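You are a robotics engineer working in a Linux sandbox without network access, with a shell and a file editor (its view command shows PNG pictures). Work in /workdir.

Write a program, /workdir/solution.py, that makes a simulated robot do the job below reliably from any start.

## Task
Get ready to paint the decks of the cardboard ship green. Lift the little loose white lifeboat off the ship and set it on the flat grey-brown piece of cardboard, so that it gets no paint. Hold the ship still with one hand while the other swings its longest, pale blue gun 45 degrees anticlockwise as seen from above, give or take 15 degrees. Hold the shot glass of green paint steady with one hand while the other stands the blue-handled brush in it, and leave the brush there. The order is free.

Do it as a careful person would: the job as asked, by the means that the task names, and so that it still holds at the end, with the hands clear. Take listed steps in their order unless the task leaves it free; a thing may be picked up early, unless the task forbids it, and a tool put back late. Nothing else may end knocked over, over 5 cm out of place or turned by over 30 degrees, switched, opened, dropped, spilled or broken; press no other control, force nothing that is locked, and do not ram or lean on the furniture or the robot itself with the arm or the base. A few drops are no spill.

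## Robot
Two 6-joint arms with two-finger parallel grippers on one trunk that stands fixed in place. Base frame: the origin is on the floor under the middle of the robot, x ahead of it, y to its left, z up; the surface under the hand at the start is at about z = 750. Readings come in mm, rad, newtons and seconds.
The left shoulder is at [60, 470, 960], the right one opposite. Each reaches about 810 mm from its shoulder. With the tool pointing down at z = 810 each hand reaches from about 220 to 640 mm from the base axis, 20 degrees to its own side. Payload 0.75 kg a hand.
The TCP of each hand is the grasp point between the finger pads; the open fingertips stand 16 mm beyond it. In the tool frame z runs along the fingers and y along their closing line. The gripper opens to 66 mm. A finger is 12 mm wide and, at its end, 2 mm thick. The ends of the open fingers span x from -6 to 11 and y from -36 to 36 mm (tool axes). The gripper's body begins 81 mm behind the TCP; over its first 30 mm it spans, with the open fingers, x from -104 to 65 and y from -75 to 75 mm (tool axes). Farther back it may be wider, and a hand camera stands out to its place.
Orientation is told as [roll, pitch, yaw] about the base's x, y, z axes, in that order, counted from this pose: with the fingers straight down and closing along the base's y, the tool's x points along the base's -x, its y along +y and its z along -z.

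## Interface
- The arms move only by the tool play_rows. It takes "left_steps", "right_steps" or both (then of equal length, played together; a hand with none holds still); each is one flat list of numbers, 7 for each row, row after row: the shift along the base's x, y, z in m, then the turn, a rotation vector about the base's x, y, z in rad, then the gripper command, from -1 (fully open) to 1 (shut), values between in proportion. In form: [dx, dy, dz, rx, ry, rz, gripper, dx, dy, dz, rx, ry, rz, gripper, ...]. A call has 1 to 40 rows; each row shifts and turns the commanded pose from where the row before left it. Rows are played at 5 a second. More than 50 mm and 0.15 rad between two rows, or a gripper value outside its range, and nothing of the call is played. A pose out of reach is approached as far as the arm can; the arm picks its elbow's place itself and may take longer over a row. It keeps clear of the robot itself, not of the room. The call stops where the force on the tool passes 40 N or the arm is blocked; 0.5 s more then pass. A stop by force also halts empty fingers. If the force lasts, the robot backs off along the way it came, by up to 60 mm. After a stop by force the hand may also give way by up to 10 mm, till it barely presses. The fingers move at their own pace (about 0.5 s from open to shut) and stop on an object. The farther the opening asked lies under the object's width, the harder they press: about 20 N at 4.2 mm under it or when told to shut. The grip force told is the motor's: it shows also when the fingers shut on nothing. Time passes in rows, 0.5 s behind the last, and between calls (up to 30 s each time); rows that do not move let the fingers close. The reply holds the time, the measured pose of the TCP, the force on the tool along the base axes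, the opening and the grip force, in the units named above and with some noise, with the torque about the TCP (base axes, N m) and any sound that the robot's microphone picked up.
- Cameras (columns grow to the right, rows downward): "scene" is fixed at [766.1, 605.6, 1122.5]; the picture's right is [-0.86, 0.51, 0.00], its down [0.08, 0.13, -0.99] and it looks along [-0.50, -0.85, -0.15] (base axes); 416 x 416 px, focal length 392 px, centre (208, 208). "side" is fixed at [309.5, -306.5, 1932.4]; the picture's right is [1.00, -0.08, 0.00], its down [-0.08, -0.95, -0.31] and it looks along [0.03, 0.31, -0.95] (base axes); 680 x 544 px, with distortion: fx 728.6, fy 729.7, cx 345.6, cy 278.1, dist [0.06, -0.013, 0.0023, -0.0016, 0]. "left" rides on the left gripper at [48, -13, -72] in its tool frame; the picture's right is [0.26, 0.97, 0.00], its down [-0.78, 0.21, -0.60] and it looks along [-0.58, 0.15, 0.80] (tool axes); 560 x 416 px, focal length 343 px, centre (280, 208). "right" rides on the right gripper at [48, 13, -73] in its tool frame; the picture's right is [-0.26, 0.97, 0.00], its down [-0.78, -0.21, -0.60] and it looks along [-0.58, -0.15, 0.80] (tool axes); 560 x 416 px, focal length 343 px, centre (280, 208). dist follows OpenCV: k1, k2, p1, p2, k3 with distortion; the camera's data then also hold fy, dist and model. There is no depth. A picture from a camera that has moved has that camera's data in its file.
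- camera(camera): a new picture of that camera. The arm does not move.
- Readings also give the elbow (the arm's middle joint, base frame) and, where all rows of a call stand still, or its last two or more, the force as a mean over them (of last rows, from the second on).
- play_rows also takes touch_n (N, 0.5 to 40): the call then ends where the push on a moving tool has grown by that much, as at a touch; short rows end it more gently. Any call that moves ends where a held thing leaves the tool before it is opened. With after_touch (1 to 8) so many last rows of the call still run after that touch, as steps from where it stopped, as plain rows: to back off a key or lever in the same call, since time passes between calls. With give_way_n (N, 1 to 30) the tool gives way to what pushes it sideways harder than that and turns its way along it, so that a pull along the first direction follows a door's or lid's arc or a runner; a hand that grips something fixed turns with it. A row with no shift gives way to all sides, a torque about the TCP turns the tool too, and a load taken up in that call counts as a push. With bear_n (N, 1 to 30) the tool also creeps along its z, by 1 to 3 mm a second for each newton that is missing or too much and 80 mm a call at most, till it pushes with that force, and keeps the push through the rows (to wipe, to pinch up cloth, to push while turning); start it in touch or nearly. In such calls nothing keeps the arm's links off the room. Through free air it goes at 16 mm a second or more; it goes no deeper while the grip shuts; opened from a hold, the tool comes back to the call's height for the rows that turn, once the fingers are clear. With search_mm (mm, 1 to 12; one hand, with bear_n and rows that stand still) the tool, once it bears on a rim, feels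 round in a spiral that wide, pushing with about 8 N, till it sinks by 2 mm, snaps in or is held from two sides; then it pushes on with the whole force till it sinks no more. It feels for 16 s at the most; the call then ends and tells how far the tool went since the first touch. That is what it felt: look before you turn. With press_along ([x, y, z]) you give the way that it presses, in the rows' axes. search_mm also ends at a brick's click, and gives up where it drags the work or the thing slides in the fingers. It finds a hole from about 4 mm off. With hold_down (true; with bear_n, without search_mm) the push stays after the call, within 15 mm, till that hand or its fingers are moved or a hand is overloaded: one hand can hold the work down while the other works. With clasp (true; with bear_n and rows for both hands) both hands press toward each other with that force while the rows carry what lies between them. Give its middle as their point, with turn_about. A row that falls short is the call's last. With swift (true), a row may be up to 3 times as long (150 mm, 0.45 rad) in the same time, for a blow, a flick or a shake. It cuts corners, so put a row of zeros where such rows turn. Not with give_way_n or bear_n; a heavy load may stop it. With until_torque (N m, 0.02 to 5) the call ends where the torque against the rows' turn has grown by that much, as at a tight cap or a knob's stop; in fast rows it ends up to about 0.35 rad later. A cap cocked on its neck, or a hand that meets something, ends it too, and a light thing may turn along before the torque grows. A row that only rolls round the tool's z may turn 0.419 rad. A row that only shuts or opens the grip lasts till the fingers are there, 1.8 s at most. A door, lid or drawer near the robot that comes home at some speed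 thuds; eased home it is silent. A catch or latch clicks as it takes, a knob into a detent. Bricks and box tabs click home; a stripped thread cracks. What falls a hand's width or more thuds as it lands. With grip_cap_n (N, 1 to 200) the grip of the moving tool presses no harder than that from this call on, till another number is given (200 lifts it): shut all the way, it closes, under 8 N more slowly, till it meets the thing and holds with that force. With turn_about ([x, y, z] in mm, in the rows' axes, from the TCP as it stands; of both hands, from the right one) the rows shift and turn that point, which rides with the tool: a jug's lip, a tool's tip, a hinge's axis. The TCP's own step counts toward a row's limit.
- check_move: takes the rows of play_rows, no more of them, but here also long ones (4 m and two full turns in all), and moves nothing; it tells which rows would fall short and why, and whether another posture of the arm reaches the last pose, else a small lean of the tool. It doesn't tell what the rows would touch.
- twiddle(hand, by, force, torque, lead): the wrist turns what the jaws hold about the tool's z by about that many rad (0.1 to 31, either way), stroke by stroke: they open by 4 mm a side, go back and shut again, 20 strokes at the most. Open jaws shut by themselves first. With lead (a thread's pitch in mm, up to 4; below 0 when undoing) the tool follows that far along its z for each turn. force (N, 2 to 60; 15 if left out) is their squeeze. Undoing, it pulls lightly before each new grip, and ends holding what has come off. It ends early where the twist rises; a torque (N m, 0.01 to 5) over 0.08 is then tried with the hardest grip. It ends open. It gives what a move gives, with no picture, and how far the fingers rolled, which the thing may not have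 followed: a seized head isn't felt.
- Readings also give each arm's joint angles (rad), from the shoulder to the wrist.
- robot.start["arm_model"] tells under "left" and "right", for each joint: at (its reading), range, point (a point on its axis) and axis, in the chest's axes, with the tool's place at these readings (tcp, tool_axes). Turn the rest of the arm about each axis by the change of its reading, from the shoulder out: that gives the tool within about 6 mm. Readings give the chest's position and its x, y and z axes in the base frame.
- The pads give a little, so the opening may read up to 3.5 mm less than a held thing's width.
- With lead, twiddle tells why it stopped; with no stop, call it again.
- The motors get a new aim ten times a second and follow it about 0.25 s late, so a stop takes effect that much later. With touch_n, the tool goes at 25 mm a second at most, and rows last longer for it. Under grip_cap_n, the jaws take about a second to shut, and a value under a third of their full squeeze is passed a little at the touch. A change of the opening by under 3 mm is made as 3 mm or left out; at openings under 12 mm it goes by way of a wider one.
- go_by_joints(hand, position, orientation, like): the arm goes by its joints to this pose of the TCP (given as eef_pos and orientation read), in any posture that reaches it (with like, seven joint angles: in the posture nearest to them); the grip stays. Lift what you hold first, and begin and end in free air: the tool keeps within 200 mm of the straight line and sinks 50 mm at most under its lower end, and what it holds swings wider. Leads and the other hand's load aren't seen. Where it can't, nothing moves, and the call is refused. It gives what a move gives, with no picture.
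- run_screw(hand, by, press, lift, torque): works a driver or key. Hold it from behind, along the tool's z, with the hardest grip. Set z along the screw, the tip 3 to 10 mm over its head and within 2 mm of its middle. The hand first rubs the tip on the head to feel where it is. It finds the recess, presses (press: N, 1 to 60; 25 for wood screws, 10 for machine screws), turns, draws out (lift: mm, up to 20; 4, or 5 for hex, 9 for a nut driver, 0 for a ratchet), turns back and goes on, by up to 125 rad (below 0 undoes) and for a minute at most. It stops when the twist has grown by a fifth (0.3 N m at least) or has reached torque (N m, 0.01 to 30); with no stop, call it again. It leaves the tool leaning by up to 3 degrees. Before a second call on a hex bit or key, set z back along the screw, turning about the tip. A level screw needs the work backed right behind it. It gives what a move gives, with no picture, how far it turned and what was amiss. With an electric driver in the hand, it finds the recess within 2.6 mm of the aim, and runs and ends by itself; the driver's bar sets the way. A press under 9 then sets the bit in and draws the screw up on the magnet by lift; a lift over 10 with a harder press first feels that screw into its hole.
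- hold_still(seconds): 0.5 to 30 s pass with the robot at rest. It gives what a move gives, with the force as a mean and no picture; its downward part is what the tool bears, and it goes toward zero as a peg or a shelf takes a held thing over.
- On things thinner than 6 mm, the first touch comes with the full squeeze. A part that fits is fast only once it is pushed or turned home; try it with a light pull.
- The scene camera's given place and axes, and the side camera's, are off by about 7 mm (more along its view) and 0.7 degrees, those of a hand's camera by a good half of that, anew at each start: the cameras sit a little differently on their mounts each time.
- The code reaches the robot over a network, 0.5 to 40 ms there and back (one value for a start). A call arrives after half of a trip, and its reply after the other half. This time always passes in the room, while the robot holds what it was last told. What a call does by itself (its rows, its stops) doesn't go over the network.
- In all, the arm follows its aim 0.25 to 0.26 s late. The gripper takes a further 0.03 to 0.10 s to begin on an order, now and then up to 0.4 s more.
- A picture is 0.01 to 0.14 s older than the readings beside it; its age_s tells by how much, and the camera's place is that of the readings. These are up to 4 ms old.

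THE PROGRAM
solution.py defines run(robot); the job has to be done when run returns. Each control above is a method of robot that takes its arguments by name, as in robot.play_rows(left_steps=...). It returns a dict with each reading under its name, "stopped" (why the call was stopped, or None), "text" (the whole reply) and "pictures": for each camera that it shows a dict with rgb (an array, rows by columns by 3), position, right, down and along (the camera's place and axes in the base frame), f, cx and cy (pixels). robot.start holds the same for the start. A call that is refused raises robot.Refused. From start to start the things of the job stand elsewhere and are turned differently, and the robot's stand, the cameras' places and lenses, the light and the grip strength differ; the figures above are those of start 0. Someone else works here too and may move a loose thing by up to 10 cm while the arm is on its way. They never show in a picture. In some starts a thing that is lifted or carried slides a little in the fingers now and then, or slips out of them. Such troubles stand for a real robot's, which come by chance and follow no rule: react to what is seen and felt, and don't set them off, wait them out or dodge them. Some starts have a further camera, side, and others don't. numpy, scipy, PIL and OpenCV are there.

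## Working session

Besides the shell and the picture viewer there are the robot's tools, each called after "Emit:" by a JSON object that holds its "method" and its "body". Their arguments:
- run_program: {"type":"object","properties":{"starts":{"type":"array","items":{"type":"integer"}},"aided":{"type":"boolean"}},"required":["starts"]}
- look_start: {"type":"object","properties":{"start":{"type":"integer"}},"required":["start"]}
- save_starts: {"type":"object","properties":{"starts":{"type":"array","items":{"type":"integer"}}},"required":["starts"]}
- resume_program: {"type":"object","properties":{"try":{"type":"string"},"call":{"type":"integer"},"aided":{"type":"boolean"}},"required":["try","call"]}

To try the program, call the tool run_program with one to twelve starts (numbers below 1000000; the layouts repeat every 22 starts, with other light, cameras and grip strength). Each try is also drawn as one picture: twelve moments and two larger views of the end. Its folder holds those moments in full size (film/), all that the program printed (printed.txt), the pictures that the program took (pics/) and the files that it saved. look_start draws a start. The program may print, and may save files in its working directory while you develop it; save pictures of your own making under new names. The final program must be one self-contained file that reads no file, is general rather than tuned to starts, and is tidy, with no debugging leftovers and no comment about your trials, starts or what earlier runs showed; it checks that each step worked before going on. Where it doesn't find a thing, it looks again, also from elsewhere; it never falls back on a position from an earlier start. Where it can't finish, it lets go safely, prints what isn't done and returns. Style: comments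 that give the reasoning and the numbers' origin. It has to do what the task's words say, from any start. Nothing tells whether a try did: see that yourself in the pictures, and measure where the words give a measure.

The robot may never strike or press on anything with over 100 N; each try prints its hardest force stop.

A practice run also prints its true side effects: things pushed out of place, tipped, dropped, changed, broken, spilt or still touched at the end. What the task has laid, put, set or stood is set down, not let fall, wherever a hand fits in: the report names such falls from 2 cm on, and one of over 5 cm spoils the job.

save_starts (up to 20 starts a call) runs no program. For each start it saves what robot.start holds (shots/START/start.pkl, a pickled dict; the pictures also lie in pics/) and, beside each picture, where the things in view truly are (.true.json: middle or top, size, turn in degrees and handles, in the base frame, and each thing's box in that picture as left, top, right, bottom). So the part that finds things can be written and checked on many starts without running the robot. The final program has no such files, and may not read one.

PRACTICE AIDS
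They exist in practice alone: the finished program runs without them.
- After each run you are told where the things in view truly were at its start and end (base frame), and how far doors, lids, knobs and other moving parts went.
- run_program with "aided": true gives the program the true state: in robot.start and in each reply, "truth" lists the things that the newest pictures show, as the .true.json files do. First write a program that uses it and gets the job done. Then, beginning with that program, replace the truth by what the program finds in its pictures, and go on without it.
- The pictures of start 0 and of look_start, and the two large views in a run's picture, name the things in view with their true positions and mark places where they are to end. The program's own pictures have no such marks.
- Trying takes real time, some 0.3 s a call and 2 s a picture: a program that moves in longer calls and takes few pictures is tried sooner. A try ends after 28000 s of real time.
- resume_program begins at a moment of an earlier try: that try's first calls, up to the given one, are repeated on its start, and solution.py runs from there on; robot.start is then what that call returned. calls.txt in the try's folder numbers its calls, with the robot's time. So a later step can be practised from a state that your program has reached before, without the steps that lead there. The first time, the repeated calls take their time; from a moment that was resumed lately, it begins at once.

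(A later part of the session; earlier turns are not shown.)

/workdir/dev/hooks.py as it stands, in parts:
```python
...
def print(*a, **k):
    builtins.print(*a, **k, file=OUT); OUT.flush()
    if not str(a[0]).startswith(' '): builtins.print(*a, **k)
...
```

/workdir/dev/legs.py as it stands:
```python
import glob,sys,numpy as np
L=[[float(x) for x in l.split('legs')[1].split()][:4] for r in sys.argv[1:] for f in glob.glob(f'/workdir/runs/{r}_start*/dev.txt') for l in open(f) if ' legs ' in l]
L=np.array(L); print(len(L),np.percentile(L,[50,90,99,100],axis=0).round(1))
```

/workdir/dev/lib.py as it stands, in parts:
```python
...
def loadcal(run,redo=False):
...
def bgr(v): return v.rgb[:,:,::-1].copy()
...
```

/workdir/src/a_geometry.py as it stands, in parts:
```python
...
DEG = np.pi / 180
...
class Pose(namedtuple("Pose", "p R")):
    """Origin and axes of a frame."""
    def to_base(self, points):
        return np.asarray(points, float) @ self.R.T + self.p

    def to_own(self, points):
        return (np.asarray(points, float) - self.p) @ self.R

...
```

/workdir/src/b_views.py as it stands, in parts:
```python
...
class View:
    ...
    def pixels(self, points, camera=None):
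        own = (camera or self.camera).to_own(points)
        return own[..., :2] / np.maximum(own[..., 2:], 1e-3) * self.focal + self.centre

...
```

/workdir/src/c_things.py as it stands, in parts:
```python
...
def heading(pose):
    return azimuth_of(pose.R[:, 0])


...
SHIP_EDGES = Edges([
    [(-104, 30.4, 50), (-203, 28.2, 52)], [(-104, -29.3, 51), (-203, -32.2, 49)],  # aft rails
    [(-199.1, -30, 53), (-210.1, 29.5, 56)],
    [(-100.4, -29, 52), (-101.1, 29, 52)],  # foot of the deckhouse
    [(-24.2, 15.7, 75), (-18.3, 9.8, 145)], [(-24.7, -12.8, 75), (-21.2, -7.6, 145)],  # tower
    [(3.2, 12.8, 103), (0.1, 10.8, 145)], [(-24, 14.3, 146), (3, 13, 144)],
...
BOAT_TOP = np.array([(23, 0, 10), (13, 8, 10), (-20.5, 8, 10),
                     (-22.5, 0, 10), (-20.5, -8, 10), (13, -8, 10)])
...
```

Emit:
{"method": "run_program", "body": {"starts": [69,70,71,72,73,74,75,76,77,78,79,80], "aided": true}}

```text
start 69: the program ran to its end; ended at 335 s after 212 calls; force stops 0; side effects: none; picture: runs/022_start69/film.png
truly, at the start (base frame, mm): lifeboat middle [570.0, -218.0, 806.0], turned -90.0 degrees; cardboard test panel middle [239.0, -58.0, 751.0], turned -139.0 degrees; cardboard ship middle [585.0, -66.0, 843.0], turned -96.0 degrees; gun turret middle [593.0, 21.0, 849.0], turned to 0.0 degrees (shut 0.0, open 70.0); shot glass of paint middle [425.0, 103.0, 775.0], turned 3.0 degrees; flat paint brush middle [408.0, -245.0, 754.0], turned 73.0 degrees; red flag middle [584.0, -88.0, 938.0], turned -96.0 degrees
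truly, at the end (base frame, mm): lifeboat middle [243.0, -56.0, 757.0], turned -50.0 degrees; cardboard test panel middle [239.0, -59.0, 751.0], turned -139.0 degrees; cardboard ship middle [586.0, -66.0, 843.0], turned -96.0 degrees; gun turret middle [584.0, 18.0, 849.0], turned to 43.8 degrees (shut 0.0, open 70.0); shot glass of paint middle [426.0, 103.0, 775.0], turned 3.0 degrees; flat paint brush middle [373.0, 99.0, 867.0], turned 4.0 degrees; sponge middle [505.0, -425.0, 766.0]; round paint brush middle [465.0, -596.0, 753.0], turned 88.0 degrees; empty shot glass middle [540.0, -525.0, 775.0], turned -90.0 degrees; red paint pot cap middle [560.0, -615.0, 798.0], turned -90.0 degrees; red paint pot middle [560.0, -615.0, 775.0], turned -90.0 degrees
truly, parts that move: gun turret turns from 0 (shut) to 70 (open) degrees: 0 at the start, 0 to 43.8 on the way, 43.8 at the end; lamp arm turns from 0 (shut) to 35 (open) degrees: 0 at the start, 0 to 0 on the way, 0 at the end
All steps are done and checked.

start 70: the program ran to its end; ended at 353 s after 219 calls; force stops 0; side effects: none; picture: runs/022_start70/film.png
truly, at the start (base frame, mm): lifeboat middle [520.0, -118.0, 806.0], turned -90.0 degrees; cardboard test panel middle [243.0, 2.0, 751.0], turned -168.0 degrees; cardboard ship middle [535.0, 34.0, 843.0], turned -96.0 degrees; gun turret middle [543.0, 121.0, 849.0], turned to 0.0 degrees (shut 0.0, open 70.0); shot glass of paint middle [383.0, 68.0, 775.0], turned -61.0 degrees; flat paint brush middle [387.0, -131.0, 754.0], turned -81.0 degrees; red flag middle [534.0, 12.0, 938.0], turned -96.0 degrees; sponge middle [455.0, -325.0, 766.0]
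truly, at the end (base frame, mm): lifeboat middle [243.0, 5.0, 757.0], turned -57.0 degrees; cardboard test panel middle [243.0, 2.0, 751.0], turned -168.0 degrees; cardboard ship middle [533.0, 34.0, 843.0], turned -96.0 degrees; gun turret middle [532.0, 118.0, 849.0], turned to 43.5 degrees (shut 0.0, open 70.0); shot glass of paint middle [385.0, 67.0, 775.0], turned -62.0 degrees; flat paint brush middle [332.0, 69.0, 868.0], turned -2.0 degrees; round paint brush middle [415.0, -496.0, 753.0], turned 88.0 degrees; red paint pot cap middle [510.0, -515.0, 798.0], turned -90.0 degrees; empty shot glass middle [490.0, -425.0, 775.0], turned -90.0 degrees; red paint pot middle [510.0, -515.0, 775.0], turned -90.0 degrees; sponge middle [455.0, -325.0, 766.0]; lamp arm middle [634.0, 418.0, 1353.0], turned to 0.0 degrees (shut 0.0, open 35.0); dryer switch middle [515.0, -716.0, 800.0], slid to -0.0 (shut 0.0, open 22.0); grey paint pot cap middle [620.0, -500.0, 798.0], turned -90.0 degrees; rinse jar middle [590.0, -360.0, 792.0], turned -90.0 degrees
truly, parts that move: gun turret turns from 0 (shut) to 70 (open) degrees: 0 at the start, 0 to 43.5 on the way, 43.5 at the end; lamp arm turns from 0 (shut) to 35 (open) degrees: 0 at the start, 0 to 0 on the way, 0 at the end; dryer switch slides from 0 (shut) to 22 (open) mm: -0 at the start, -0 to -0 on the way, -0 at the end
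All steps are done and checked.

start 71: the program ran to its end; ended at 336 s after 215 calls; force stops 0; side effects: none; picture: runs/022_start71/film.png
truly, at the start (base frame, mm): lifeboat middle [520.0, -118.0, 806.0], turned -90.0 degrees; cardboard test panel middle [270.0, -147.0, 751.0], turned -169.0 degrees; cardboard ship middle [535.0, 34.0, 843.0], turned -96.0 degrees; gun turret middle [543.0, 121.0, 849.0], turned to 0.0 degrees (shut 0.0, open 70.0); shot glass of paint middle [336.0, 113.0, 775.0], turned -11.0 degrees; flat paint brush middle [409.0, -113.0, 754.0], turned 83.0 degrees; dryer switch middle [515.0, -716.0, 800.0], slid to -0.0 (shut 0.0, open 22.0); red flag middle [534.0, 12.0, 938.0], turned -96.0 degrees; red paint pot cap middle [510.0, -515.0, 798.0], turned -90.0 degrees; hair dryer middle [536.0, -673.0, 778.0], turned -90.0 degrees; round paint brush middle [415.0, -496.0, 753.0], turned 88.0 degrees; red paint pot middle [510.0, -515.0, 775.0], turned -90.0 degrees; glue gun trigger middle [521.0, -940.0, 764.0], slid to -0.0 (shut 0.0, open 11.0); glue gun switch middle [560.0, -938.0, 781.0], slid to 0.0 (shut 0.0, open 12.0); empty shot glass middle [490.0, -425.0, 775.0], turned -90.0 degrees; hot glue gun middle [517.0, -920.0, 764.0], turned -90.0 degrees
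truly, at the end (base frame, mm): lifeboat middle [271.0, -142.0, 757.0], turned -67.0 degrees; cardboard test panel middle [270.0, -147.0, 751.0], turned -169.0 degrees; cardboard ship middle [537.0, 34.0, 843.0], turned -95.0 degrees; gun turret middle [534.0, 118.0, 849.0], turned to 44.4 degrees (shut 0.0, open 70.0); shot glass of paint middle [337.0, 113.0, 775.0], turned -11.0 degrees; flat paint brush middle [285.0, 104.0, 867.0], turned 10.0 degrees; round paint brush middle [415.0, -496.0, 753.0], turned 88.0 degrees; red paint pot cap middle [510.0, -515.0, 798.0], turned -90.0 degrees; empty shot glass middle [490.0, -425.0, 775.0], turned -90.0 degrees; red paint pot middle [510.0, -515.0, 775.0], turned -90.0 degrees; sponge middle [455.0, -325.0, 766.0]; dryer switch middle [515.0, -716.0, 800.0], slid to -0.0 (shut 0.0, open 22.0); grey paint pot cap middle [620.0, -500.0, 798.0], turned -90.0 degrees; rinse jar middle [590.0, -360.0, 792.0], turned -90.0 degrees
truly, parts that move: gun turret turns from 0 (shut) to 70 (open) degrees: 0 at the start, -0.7 to 44.4 on the way, 44.4 at the end; dryer switch slides from 0 (shut) to 22 (open) mm: -0 at the start, -0 to -0 on the way, -0 at the end; glue gun trigger slides from 0 (shut) to 11 (open) mm: -0 at the start, -0 to -0 on the way, -0 at the end; glue gun switch slides from 0 (shut) to 12 (open) mm: 0 at the start, 0 to 0 on the way, 0 at the end; lamp arm turns from 0 (shut) to 35 (open) degrees: 0 at the start, 0 to 0 on the way, 0 at the end
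All steps are done and checked.

start 72: the program ran to its end; ended at 340 s after 212 calls; force stops 0; side effects: none; picture: runs/022_start72/film.png
truly, at the start (base frame, mm): lifeboat middle [520.0, -168.0, 806.0], turned -90.0 degrees; cardboard test panel middle [233.0, -1.0, 751.0], turned -168.0 degrees; cardboard ship middle [535.0, -16.0, 843.0], turned -96.0 degrees; gun turret middle [543.0, 71.0, 849.0], turned to 0.0 degrees (shut 0.0, open 70.0); shot glass of paint middle [357.0, 138.0, 775.0], turned -162.0 degrees; flat paint brush middle [409.0, -163.0, 754.0], turned 83.0 degrees; dryer switch middle [515.0, -766.0, 800.0], slid to -0.0 (shut 0.0, open 22.0); red flag middle [534.0, -38.0, 938.0], turned -96.0 degrees; round paint brush middle [415.0, -546.0, 753.0], turned 88.0 degrees; hair dryer middle [536.0, -723.0, 778.0], turned -90.0 degrees; empty shot glass middle [490.0, -475.0, 775.0], turned -90.0 degrees; grey paint pot middle [620.0, -550.0, 775.0], turned -90.0 degrees
truly, at the end (base frame, mm): lifeboat middle [236.0, 2.0, 757.0], turned -53.0 degrees; cardboard test panel middle [233.0, -1.0, 751.0], turned -168.0 degrees; cardboard ship middle [535.0, -16.0, 843.0], turned -95.0 degrees; gun turret middle [533.0, 68.0, 849.0], turned to 45.1 degrees (shut 0.0, open 70.0); shot glass of paint middle [360.0, 138.0, 775.0], turned -162.0 degrees; flat paint brush middle [308.0, 128.0, 868.0], turned 9.0 degrees; round paint brush middle [415.0, -546.0, 753.0], turned 88.0 degrees; red paint pot cap middle [510.0, -565.0, 798.0], turned -90.0 degrees; empty shot glass middle [490.0, -475.0, 775.0], turned -90.0 degrees; sponge middle [455.0, -375.0, 766.0]; red paint pot middle [510.0, -565.0, 775.0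], turned -90.0 degrees; rinse jar middle [590.0, -410.0, 792.0], turned -90.0 degrees; lamp arm middle [634.0, 368.0, 1353.0], turned to 0.0 degrees (shut 0.0, open 35.0); grey paint pot cap middle [620.0, -550.0, 798.0], turned -90.0 degrees
truly, parts that move: gun turret turns from 0 (shut) to 70 (open) degrees: 0 at the start, 0 to 45.1 on the way, 45.1 at the end; dryer switch slides from 0 (shut) to 22 (open) mm: -0 at the start, -0 to -0 on the way, -0 at the end; lamp arm turns from 0 (shut) to 35 (open) degrees: 0 at the start, 0 to 0 on the way, 0 at the end
All steps are done and checked.

start 73: the program ran to its end; ended at 340 s after 214 calls; force stops 0; side effects: none; picture: runs/022_start73/film.png
truly, at the start (base frame, mm): lifeboat middle [520.0, -168.0, 806.0], turned -90.0 degrees; cardboard test panel middle [229.0, -161.0, 751.0], turned 0.0 degrees; cardboard ship middle [535.0, -16.0, 843.0], turned -96.0 degrees; gun turret middle [543.0, 71.0, 849.0], turned to 0.0 degrees (shut 0.0, open 70.0); shot glass of paint middle [330.0, -27.0, 775.0], turned 86.0 degrees; flat paint brush middle [342.0, -274.0, 754.0], turned -3.0 degrees; red flag middle [534.0, -38.0, 938.0], turned -96.0 degrees; sponge middle [455.0, -375.0, 766.0]
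truly, at the end (base frame, mm): lifeboat middle [235.0, -156.0, 757.0], turned -61.0 degrees; cardboard test panel middle [229.0, -161.0, 751.0], turned 0.0 degrees; cardboard ship middle [535.0, -16.0, 843.0], turned -95.0 degrees; gun turret middle [533.0, 68.0, 849.0], turned to 44.2 degrees (shut 0.0, open 70.0); shot glass of paint middle [332.0, -28.0, 775.0], turned 87.0 degrees; flat paint brush middle [278.0, -31.0, 868.0], turned 1.0 degrees; round paint brush middle [415.0, -546.0, 753.0], turned 88.0 degrees; red paint pot cap middle [510.0, -565.0, 798.0], turned -90.0 degrees; empty shot glass middle [490.0, -475.0, 775.0], turned -90.0 degrees; sponge middle [455.0, -375.0, 766.0]; red paint pot middle [510.0, -565.0, 775.0], turned -90.0 degrees; rinse jar middle [590.0, -410.0, 792.0], turned -90.0 degrees; grey paint pot cap middle [620.0, -550.0, 798.0], turned -90.0 degrees; lamp arm middle [634.0, 368.0, 1353.0], turned to 0.0 degrees (shut 0.0, open 35.0)
truly, parts that move: gun turret turns from 0 (shut) to 70 (open) degrees: 0 at the start, 0 to 44.3 on the way, 44.2 at the end; lamp arm turns from 0 (shut) to 35 (open) degrees: 0 at the start, 0 to 0 on the way, 0 at the end
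All steps are done and checked.

start 74: the program ran to its end; ended at 330 s after 211 calls; force stops 0; side effects: none; picture: runs/022_start74/film.png
truly, at the start (base frame, mm): lifeboat middle [570.0, -168.0, 806.0], turned -90.0 degrees; cardboard test panel middle [280.0, -97.0, 751.0], turned -38.0 degrees; cardboard ship middle [585.0, -16.0, 843.0], turned -96.0 degrees; gun turret middle [593.0, 71.0, 849.0], turned to 0.0 degrees (shut 0.0, open 70.0); shot glass of paint middle [402.0, 108.0, 775.0], turned 14.0 degrees; flat paint brush middle [425.0, -131.0, 754.0], turned -95.0 degrees; red flag middle [584.0, -38.0, 938.0], turned -96.0 degrees
truly, at the end (base frame, mm): lifeboat middle [279.0, -98.0, 757.0], turned -59.0 degrees; cardboard test panel middle [280.0, -97.0, 751.0], turned -38.0 degrees; cardboard ship middle [586.0, -16.0, 843.0], turned -96.0 degrees; gun turret middle [583.0, 67.0, 849.0], turned to 43.6 degrees (shut 0.0, open 70.0); shot glass of paint middle [401.0, 108.0, 775.0], turned 14.0 degrees; flat paint brush middle [349.0, 96.0, 867.0], turned 14.0 degrees; round paint brush middle [465.0, -546.0, 753.0], turned 88.0 degrees; sponge middle [505.0, -375.0, 766.0]; red paint pot cap middle [560.0, -565.0, 798.0], turned -90.0 degrees; empty shot glass middle [540.0, -475.0, 775.0], turned -90.0 degrees; red paint pot middle [560.0, -565.0, 775.0], turned -90.0 degrees
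truly, parts that move: gun turret turns from 0 (shut) to 70 (open) degrees: 0 at the start, 0 to 43.6 on the way, 43.6 at the end; lamp arm turns from 0 (shut) to 35 (open) degrees: 0 at the start, 0 to 0 on the way, 0 at the end
All steps are done and checked.

start 75: the program ran to its end; ended at 309 s after 197 calls; force stops 0; side effects: none; picture: runs/022_start75/film.png
truly, at the start (base frame, mm): lifeboat middle [570.0, -118.0, 806.0], turned -90.0 degrees; cardboard test panel middle [228.0, 25.0, 751.0], turned 53.0 degrees; cardboard ship middle [585.0, 34.0, 843.0], turned -96.0 degrees; gun turret middle [593.0, 121.0, 849.0], turned to 0.0 degrees (shut 0.0, open 70.0); shot glass of paint middle [369.0, 161.0, 775.0], turned 179.0 degrees; flat paint brush middle [408.0, -10.0, 754.0], turned 80.0 degrees; red flag middle [584.0, 12.0, 938.0], turned -96.0 degrees
truly, at the end (base frame, mm): lifeboat middle [583.0, -90.0, 805.0], turned -92.0 degrees; cardboard test panel middle [228.0, 25.0, 751.0], turned 53.0 degrees; cardboard ship middle [586.0, 35.0, 843.0], turned -96.0 degrees; gun turret middle [584.0, 118.0, 849.0], turned to 44.5 degrees (shut 0.0, open 70.0); shot glass of paint middle [371.0, 160.0, 775.0], turned 178.0 degrees; flat paint brush middle [319.0, 153.0, 868.0], turned 9.0 degrees; round paint brush middle [465.0, -496.0, 753.0], turned 88.0 degrees; red paint pot cap middle [560.0, -515.0, 798.0], turned -90.0 degrees; empty shot glass middle [540.0, -425.0, 775.0], turned -90.0 degrees; sponge middle [505.0, -325.0, 766.0]; red paint pot middle [560.0, -515.0, 775.0], turned -90.0 degrees
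truly, parts that move: gun turret turns from 0 (shut) to 70 (open) degrees: 0 at the start, -0.3 to 44.5 on the way, 44.5 at the end; lamp arm turns from 0 (shut) to 35 (open) degrees: 0 at the start, 0 to 0 on the way, 0 at the end
Trouble: there is no room to grasp the lifeboat
Trouble: there is no room to look from
Trouble: there is no room to look from
Trouble: there is no room to look from
Not done: the lifeboat is not on the cardboard.

start 76: the program ran to its end; ended at 329 s after 210 calls; force stops 0; side effects: none; picture: runs/022_start76/film.png
truly, at the start (base frame, mm): lifeboat middle [570.0, -168.0, 806.0], turned -90.0 degrees; cardboard test panel middle [296.0, -85.0, 751.0], turned -31.0 degrees; cardboard ship middle [585.0, -16.0, 843.0], turned -96.0 degrees; gun turret middle [593.0, 71.0, 849.0], turned to 0.0 degrees (shut 0.0, open 70.0); shot glass of paint middle [436.0, 150.0, 775.0], turned -173.0 degrees; flat paint brush middle [460.0, -163.0, 754.0], turned 83.0 degrees; red flag middle [584.0, -38.0, 938.0], turned -96.0 degrees
truly, at the end (base frame, mm): lifeboat middle [293.0, -88.0, 757.0], turned -60.0 degrees; cardboard test panel middle [296.0, -85.0, 751.0], turned -31.0 degrees; cardboard ship middle [584.0, -16.0, 843.0], turned -96.0 degrees; gun turret middle [582.0, 68.0, 849.0], turned to 45.7 degrees (shut 0.0, open 70.0); shot glass of paint middle [437.0, 150.0, 775.0], turned -173.0 degrees; flat paint brush middle [384.0, 153.0, 867.0], turned -1.0 degrees; round paint brush middle [465.0, -546.0, 753.0], turned 88.0 degrees; red paint pot cap middle [560.0, -565.0, 798.0], turned -90.0 degrees; empty shot glass middle [540.0, -475.0, 775.0], turned -90.0 degrees; sponge middle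 [505.0, -375.0, 766.0]; red paint pot middle [560.0, -565.0, 775.0], turned -90.0 degrees
truly, parts that move: gun turret turns from 0 (shut) to 70 (open) degrees: 0 at the start, 0 to 45.7 on the way, 45.7 at the end; lamp arm turns from 0 (shut) to 35 (open) degrees: 0 at the start, 0 to 0 on the way, 0 at the end
All steps are done and checked.

start 77: the program ran to its end; ended at 338 s after 212 calls; force stops 0; side effects: none; picture: runs/022_start77/film.png
truly, at the start (base frame, mm): lifeboat middle [520.0, -168.0, 806.0], turned -90.0 degrees; cardboard test panel middle [264.0, -170.0, 751.0], turned 32.0 degrees; cardboard ship middle [535.0, -16.0, 843.0], turned -96.0 degrees; gun turret middle [543.0, 71.0, 849.0], turned to 0.0 degrees (shut 0.0, open 70.0); shot glass of paint middle [370.0, 14.0, 775.0], turned -143.0 degrees; flat paint brush middle [410.0, -163.0, 754.0], turned 83.0 degrees; red flag middle [534.0, -38.0, 938.0], turned -96.0 degrees; sponge middle [455.0, -375.0, 766.0]
truly, at the end (base frame, mm): lifeboat middle [264.0, -167.0, 757.0], turned -68.0 degrees; cardboard test panel middle [264.0, -170.0, 751.0], turned 32.0 degrees; cardboard ship middle [536.0, -16.0, 843.0], turned -95.0 degrees; gun turret middle [534.0, 68.0, 849.0], turned to 43.2 degrees (shut 0.0, open 70.0); shot glass of paint middle [373.0, 14.0, 775.0], turned -143.0 degrees; flat paint brush middle [320.0, 12.0, 868.0], turned 1.0 degrees; round paint brush middle [415.0, -546.0, 753.0], turned 88.0 degrees; red paint pot cap middle [510.0, -565.0, 798.0], turned -90.0 degrees; empty shot glass middle [490.0, -475.0, 775.0], turned -90.0 degrees; sponge middle [455.0, -375.0, 766.0]; red paint pot middle [510.0, -565.0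, 775.0], turned -90.0 degrees; rinse jar middle [590.0, -410.0, 792.0], turned -90.0 degrees; lamp arm middle [634.0, 369.0, 1353.0], turned to 0.0 degrees (shut 0.0, open 35.0); grey paint pot cap middle [620.0, -550.0, 798.0], turned -90.0 degrees
truly, parts that move: gun turret turns from 0 (shut) to 70 (open) degrees: 0 at the start, -0.1 to 43.2 on the way, 43.2 at the end; lamp arm turns from 0 (shut) to 35 (open) degrees: 0 at the start, 0 to 0 on the way, 0 at the end
All steps are done and checked.

start 78: the program ran to its end; ended at 454 s after 285 calls; force stops 0; side effects: none; picture: runs/022_start78/film.png
truly, at the start (base frame, mm): lifeboat middle [570.0, -118.0, 806.0], turned -90.0 degrees; cardboard test panel middle [269.0, -11.0, 751.0], turned -137.0 degrees; cardboard ship middle [585.0, 34.0, 843.0], turned -96.0 degrees; gun turret middle [593.0, 121.0, 849.0], turned to 0.0 degrees (shut 0.0, open 70.0); shot glass of paint middle [447.0, 119.0, 775.0], turned -80.0 degrees; flat paint brush middle [397.0, -104.0, 754.0], turned 85.0 degrees; dryer switch middle [565.0, -716.0, 800.0], slid to -0.0 (shut 0.0, open 22.0); red flag middle [584.0, 12.0, 938.0], turned -96.0 degrees; red paint pot cap middle [560.0, -515.0, 798.0], turned -90.0 degrees; round paint brush middle [465.0, -496.0, 753.0], turned 88.0 degrees; hair dryer middle [586.0, -673.0, 778.0], turned -90.0 degrees; red paint pot middle [560.0, -515.0, 775.0], turned -90.0 degrees; empty shot glass middle [540.0, -425.0, 775.0], turned -90.0 degrees; glue gun trigger middle [571.0, -940.0, 764.0], slid to -0.0 (shut 0.0, open 11.0)
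truly, at the end (base frame, mm): lifeboat middle [267.0, -10.0, 757.0], turned -60.0 degrees; cardboard test panel middle [269.0, -12.0, 751.0], turned -137.0 degrees; cardboard ship middle [584.0, 34.0, 843.0], turned -95.0 degrees; gun turret middle [582.0, 117.0, 849.0], turned to 43.7 degrees (shut 0.0, open 70.0); shot glass of paint middle [452.0, 118.0, 775.0], turned -80.0 degrees; flat paint brush middle [401.0, 99.0, 864.0], turned 24.0 degrees; round paint brush middle [465.0, -496.0, 753.0], turned 88.0 degrees; red paint pot cap middle [560.0, -515.0, 798.0], turned -90.0 degrees; empty shot glass middle [540.0, -425.0, 775.0], turned -90.0 degrees; sponge middle [505.0, -325.0, 766.0]; red paint pot middle [560.0, -515.0, 775.0], turned -90.0 degrees
truly, parts that move: gun turret turns from 0 (shut) to 70 (open) degrees: 0 at the start, -0.1 to 43.7 on the way, 43.7 at the end; dryer switch slides from 0 (shut) to 22 (open) mm: -0 at the start, -0 to -0 on the way, -0 at the end; glue gun trigger slides from 0 (shut) to 11 (open) mm: -0 at the start, -0 to -0 on the way, -0 at the end; lamp arm turns from 0 (shut) to 35 (open) degrees: 0 at the start, 0 to 0 on the way, 0 at the end
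Trouble: the brush is not seen to enter the glass
All steps are done and checked.

start 79: the program ran to its end; ended at 334 s after 210 calls; force stops 0; side effects: none; picture: runs/022_start79/film.png
truly, at the start (base frame, mm): lifeboat middle [520.0, -168.0, 806.0], turned -90.0 degrees; cardboard test panel middle [243.0, 45.0, 751.0], turned 110.0 degrees; cardboard ship middle [535.0, -16.0, 843.0], turned -96.0 degrees; gun turret middle [543.0, 71.0, 849.0], turned to 0.0 degrees (shut 0.0, open 70.0); shot glass of paint middle [362.0, 30.0, 775.0], turned -172.0 degrees; flat paint brush middle [388.0, -180.0, 754.0], turned 102.0 degrees; red flag middle [534.0, -38.0, 938.0], turned -96.0 degrees; sponge middle [455.0, -375.0, 766.0]
truly, at the end (base frame, mm): lifeboat middle [243.0, 45.0, 757.0], turned -50.0 degrees; cardboard test panel middle [243.0, 45.0, 751.0], turned 110.0 degrees; cardboard ship middle [538.0, -15.0, 843.0], turned -95.0 degrees; gun turret middle [535.0, 69.0, 849.0], turned to 43.4 degrees (shut 0.0, open 70.0); shot glass of paint middle [365.0, 29.0, 775.0], turned -170.0 degrees; flat paint brush middle [313.0, 28.0, 868.0], turned 0.0 degrees; round paint brush middle [415.0, -546.0, 753.0], turned 88.0 degrees; red paint pot cap middle [510.0, -565.0, 798.0], turned -90.0 degrees; empty shot glass middle [490.0, -475.0, 775.0], turned -90.0 degrees; sponge middle [455.0, -375.0, 766.0]; red paint pot middle [510.0, -565.0, 775.0], turned -90.0 degrees; rinse jar middle [590.0, -410.0, 792.0], turned -90.0 degrees; grey paint pot cap middle [620.0, -550.0, 798.0], turned -90.0 degrees; lamp arm middle [634.0, 368.0, 1353.0], turned to 0.0 degrees (shut 0.0, open 35.0)
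truly, parts that move: gun turret turns from 0 (shut) to 70 (open) degrees: 0 at the start, -0.6 to 43.5 on the way, 43.4 at the end; lamp arm turns from 0 (shut) to 35 (open) degrees: 0 at the start, 0 to 0 on the way, 0 at the end
All steps are done and checked.

start 80: the program ran to its end; ended at 335 s after 212 calls; force stops 0; side effects: none; picture: runs/022_start80/film.png
truly, at the start (base frame, mm): lifeboat middle [520.0, -168.0, 806.0], turned -90.0 degrees; cardboard test panel middle [292.0, -221.0, 751.0], turned 12.0 degrees; cardboard ship middle [535.0, -16.0, 843.0], turned -96.0 degrees; gun turret middle [543.0, 71.0, 849.0], turned to 0.0 degrees (shut 0.0, open 70.0); shot glass of paint middle [401.0, 63.0, 775.0], turned -28.0 degrees; flat paint brush middle [410.0, -163.0, 754.0], turned 83.0 degrees; red flag middle [534.0, -38.0, 938.0], turned -96.0 degrees; sponge middle [455.0, -375.0, 766.0]
truly, at the end (base frame, mm): lifeboat middle [294.0, -220.0, 757.0], turned -76.0 degrees; cardboard test panel middle [292.0, -221.0, 751.0], turned 12.0 degrees; cardboard ship middle [536.0, -15.0, 843.0], turned -96.0 degrees; gun turret middle [534.0, 68.0, 849.0], turned to 43.2 degrees (shut 0.0, open 70.0); shot glass of paint middle [404.0, 63.0, 775.0], turned -23.0 degrees; flat paint brush middle [351.0, 63.0, 867.0], turned 0.0 degrees; round paint brush middle [415.0, -546.0, 753.0], turned 88.0 degrees; red paint pot cap middle [510.0, -565.0, 798.0], turned -90.0 degrees; empty shot glass middle [490.0, -475.0, 775.0], turned -90.0 degrees; sponge middle [455.0, -375.0, 766.0]; red paint pot middle [510.0, -565.0, 775.0], turned -90.0 degrees; rinse jar middle [590.0, -410.0, 792.0], turned -90.0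 degrees; grey paint pot cap middle [620.0, -550.0, 798.0], turned -90.0 degrees
truly, parts that move: gun turret turns from 0 (shut) to 70 (open) degrees: 0 at the start, -0.1 to 43.3 on the way, 43.2 at the end; lamp arm turns from 0 (shut) to 35 (open) degrees: 0 at the start, 0 to 0 on the way, 0 at the end
All steps are done and checked.
```

```bash
cd /workdir/dev && python sm.py 022 | cut -c1-420; python legs.py 022
```

```text
69 | n26 lift g1 s1 tilt17 tip[11.0] | 15.2 | 14.4 | miss r 1.2 2. 3.1 | turn 0.5 | shift f0.44 [-3.9  1.4  1.3]
70 | n27 lift g1 s0 tilt2 tip[10.0] | 15.1 | 15.1 | 19:brush s0.52 f0.18 NONE | turn 1.1 | miss r -1.4 -1.2 -3. | shift f0.48 [-0.5  1.1  0.6] | miss r 0.1 0.1 2.2
71 | n27 lift g0 s0 tilt5 tip[9.0] | 13:lifeboat moved 22,-6 | 15.1 | 15.1 | turn 1.1 | shift f0.48 [0. 0. 0.]
72 | n26 lift g0 s0 tilt3 tip[11.0] | 15.1 | 15.1 | turn -2.0 | shift f0.45 [-3.6  1.1  1.2]
73 | n26 lift g1 s1 tilt2 tip[11.0] | 15.1 | 15.1 | turn 0.0 | shift f0.40 [-2.4 -0.7  1.2]
74 | n26 lift g1 s0 tilt2 tip[8.0] | 15.2 | 14.8 | turn -3.8 | shift f0.47 [-2.6  2.   1. ]
75 | n28 lift g1 s1 tilt2 tip[12.0] | 13:lifeboat moved 25,-11 | 14:lifeboat f0.00 f0.00 f0.00 s0.72 f0.43 f0.42 f0.40 NONE | 16:lifeboat moved 87,-37 | Trouble: there is no room to grasp the lifeboat | Trouble: there is no room to look from | Trouble: there is no room to look from | Trouble: there is no room to look from | turn 0.3 | shift f0.43 [-3.9  0.7  1.6] | Not done: the lifeboat is not on the cardboard.
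76 | n26 lift g0 s0 tilt2 tip[17.0] | 15.1 | 15.0 | turn 0.9 | shift f0.30 [-6.7  1.9  3.2] | miss r 0.9 0.2 1.8
77 | n26 lift g0 s1 tilt2 tip[11.0] | miss r -1.7 -0.4 -1.6 | 15.0 | 15.0 | turn 0.1 | shift f0.42 [-2.7 -0.   1.3]
78 | n31 lift g1 s0 tilt2 tip[8.0] | 15.1 | 15.1 | miss r -1.5 -0.4 -6.4 | turn -5.7 | Trouble: the brush is not seen to enter the glass | miss l -0.1 1.3 -1.9 | turn -5.1 | miss r 0. -0.3 -2.1 | shift f0.29 [-0.9  2.2  0.8] | miss r 2.5 -1.2 1.1
79 | n26 lift g0 s0 tilt2 tip[10.0] | 15.1 | 15.1 | turn -0.4 | shift f0.46 [-1.8 -0.9  0.8]
80 | n26 lift g1 s0 tilt2 tip[12.0] | 15.1 | 15.1 | turn -1.1 | shift f0.48 [-3.3 -2.1  0.8]
97 [[1.3 1.3 1.2 1.1]
 [2.8 2.9 2.3 2.5]
 [4.8 3.5 3.5 3.5]
 [5.8 4.2 3.9 4. ]]
```

```bash
cd /workdir && cat runs/022_start75/dev.txt | cut -c1-200; cat dev/tr.py dev/mont.py; cat runs/022_start78/dev.txt | tail -22 | cut -c1-200; cd dev; cat > x3.py <<'E'
from lib import *
cal,V,D=loadcal('022_start75'); L=D['log']
ims=[]
for k in (12,13,14,15,16):
    v=V[k]; im=bgr(v)
    room=L[k+1]['room']; sh=Pose(*room['ship'])
    for u in v.pixels(sh.to_base(SHIP_EDGES.points)): cv2.circle(im,tuple(int(x) for x in u.round().clip(-999,999)),1,(0,255,255),-1)
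    b=Pose(*room['lifeboat'])
    cv2.polylines(im,[v.pixels(b.to_base(BOAT_TOP)).round().astype(np.int32)],True,(0,0,255),1)
    print(k,sh.p,heading(sh)/DEG,b.p,sh.to_own(b.p),heading(b)/DEG,v.camera.p)
    ims.append(im)
ims.append(ims[0]*0)
cv2.imwrite('../view/a.png',np.vstack([np.hstack(ims[:3]),np.hstack(ims[3:])]))
E
python x3.py
```

```text
 12:ship f0.70 d[-0.3  0.3] 0
 12:lifeboat f0.73 f0.61 f0.50 d[-1.7 -0.2] 5
 13:ship f0.56 d[-1.  0.] -0
 13:lifeboat f0.90 f0.79 f0.71 d[ 24.8 -10.7] -1
 14:lifeboat f0.00 f0.00 f0.00 s0.72 f0.43 f0.42 f0.40 NONE
 15:ship f0.67 d[0.2 0.5] 0
 15:lifeboat f0.70 f0.64 f0.81 d[ 1.9 -0. ] -0
 16:lifeboat f0.00 f0.00 f0.00 s0.68 f0.61 f0.59 f0.59 d[ 87.  -37.1] 170
Trouble: there is no room to grasp the lifeboat
Trouble: there is no room to look from
Trouble: there is no room to look from
Trouble: there is no room to look from
 17:ship f0.63 d[ 0.2 -0.3] -0
 18:tower f0.74 d[0. 0.] 0
 approach right [ 0.4  0.2 -0.3] bias [0. 0. 0.] legs 0.8 1.8 0.7 0.5 0.5
 hold ship 22.1
 19:gun f0.33 s0.36 f0.20 f0.84 f0.85 d[-0.8 -0.9] -1
 approach left [-0.5  0.5  0.4] bias [-0.2 -0.1 -0.2] legs 0.5 0.9 1.0 0.8 0.8
 20:gun f0.58 f0.74 f0.74 d[0.2 0.2] -1
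 21:brush s0.55 f0.67 f0.85 d[1.  0.4] 0
 22:brush s0.53 f0.66 f0.79 d[ 0.7 -0.5] 0
 approach right [-0.1 -0.9 -0.5] bias [ 0.5 -0.5 -0.5] legs 1.3 1.9 1.7 1.0 1.0
 hold brush 6.3
 hold brush 6.3
 23:glass s0.60 f0.78 d[1.2 1. ] 0
 approach left [ 0.1  0.  -1.1] bias [ 0.  -0.  -0.2] legs 2.0 2.9 1.3 1.1 1.1
 hold glass 38.9
 hold brush 6.3
 24:brush_turn 0.3
 approach right [ 1.3 -0.1  0.4] bias [0. 0. 0.] legs 1.5 1.3 1.9 2.5 2.5
 25:brush_shift f0.43 [-3.9  0.7  1.6]
 approach right [1.  0.4 1. ] bias [0. 0. 0.] legs 0.4 1.9 2.0 1.4 1.4
 27:brush f0.73 d[ 7.2 -1.3] 3
Not done: the lifeboat is not on the cardboard.
import pickle,sys
D=pickle.load(open(f'/workdir/runs/{sys.argv[1]}/log.pkl','rb')); name=[n for n in ('lifeboat','flat paint brush','shot glass of paint','cardboard test panel','cardboard ship') if sys.argv[2] in n][0]
lo,hi=(int(a) for a in sys.argv[3:5]) if len(sys.argv)>3 else (0,999)
last=None
for k,t in enumerate(D['trace']):
    b=t['truth'].get(name)
    key=b and (b['centre'],b.get('yaw'),b.get('tilt'))
    if lo<=t['n']<=hi and (key and key!=last or t['stopped'] or t['sound']): print(k,t['n'],round(t['t']),t['hand'][0],t['gap'],key,b and b.get('foot_top_z'),(t['stopped'] or '')[:70],t['sound'] or '')
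    last=key or last
import cv2,numpy as np,sys
def mont(ims,cols,name,size=None):
    if size: ims=[cv2.resize(i,size,interpolation=cv2.INTER_AREA if size[0]<i.shape[1] else cv2.INTER_CUBIC) for i in ims]
    h=max(i.shape[0] for i in ims);w=max(i.shape[1] for i in ims)
    rows=(len(ims)+cols-1)//cols
    M=np.zeros((rows*h,cols*w,3),np.uint8)
    for k,i in enumerate(ims): M[k//cols*h:k//cols*h+i.shape[0],k%cols*w:k%cols*w+i.shape[1]]=i
    cv2.imwrite(name,M)
if __name__=='__main__':
    out=sys.argv[1];cols=int(sys.argv[2])
    mont([cv2.imread(f) for f in sys.argv[3:]],cols,out)
 21:glass s0.80 f0.77 d[-1.   1.5] 0
 approach left [ 0.5  1.  -0.9] bias [ 0.2 -0.1  0.2] legs 2.4 1.8 2.3 2.3 2.3
 hold glass 38.6
 hold brush 6.2
 22:brush_turn -5.7
 approach right [0.2 0.8 0.3] bias [ 0.1 -0.1 -0.1] legs 1.9 1.3 2.2 1.6 1.6
Trouble: the brush is not seen to enter the glass
 24:brush f0.19 s0.57 f0.65 f0.80 d[-3.3 -1.8] 0
 25:brush s0.53 f0.66 f0.78 d[ 1.5 -0.4] -0
 approach right [-0.7 -0.1 -0.1] bias [0.5 0.  0.1] legs 1.0 0.5 0.8 0.7 0.7
 hold brush 6.2
 hold brush 6.2
 26:glass s0.80 f0.77 d[ 2.2 -0.5] 0
 approach left [-0.1  1.3 -1.9] bias [ 0.1 -0.   0.1] legs 1.5 0.7 1.8 2.6 2.6
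 hold glass 38.6
 hold brush 6.2
 27:brush_turn -5.1
 approach right [ 0.  -0.3 -2.1] bias [ 0.   0.  -0.1] legs 2.4 1.9 0.8 3.0 3.0
 28:brush_shift f0.29 [-0.9  2.2  0.8]
 approach right [ 2.5 -1.2  1.1] bias [ 0.   0.  -0.1] legs 2.6 1.8 1.5 3.5 3.5
 30:brush f0.67 d[ 3.4 -8.1] 10
All steps are done and checked.
12 [588.58  27.75 749.49] 83.41957610764264 [ 571.43 -124.75  799.49] [-153.46   -0.44   50.  ] 88.86849385410112 [ 461.57 -232.52  957.71]
13 [588.46  26.75 749.49] 83.2905930204521 [ 582.66 -100.18  799.49] [-126.75   -9.07   50.  ] 87.81968359191552 [ 560.92 -205.28  889.86]
14 [588.46  26.75 749.49] 83.2905930204521 [ 582.66 -100.18  799.49] [-126.75   -9.07   50.  ] 87.81968359191552 [ 570.23 -180.16  892.34]
15 [588.    27.06 749.49] 83.41957610764264 [582.78 -98.27 799.49] [-125.11   -9.18   50.  ] 87.73288911696943 [ 479.13 -212.86  962.36]
16 [588.    27.06 749.49] 83.41957610764264 [623.31 -12.77 749.24] [-35.52 -39.65  -0.25] -101.81163622858537 [ 571.15 -178.2   894.28]
```

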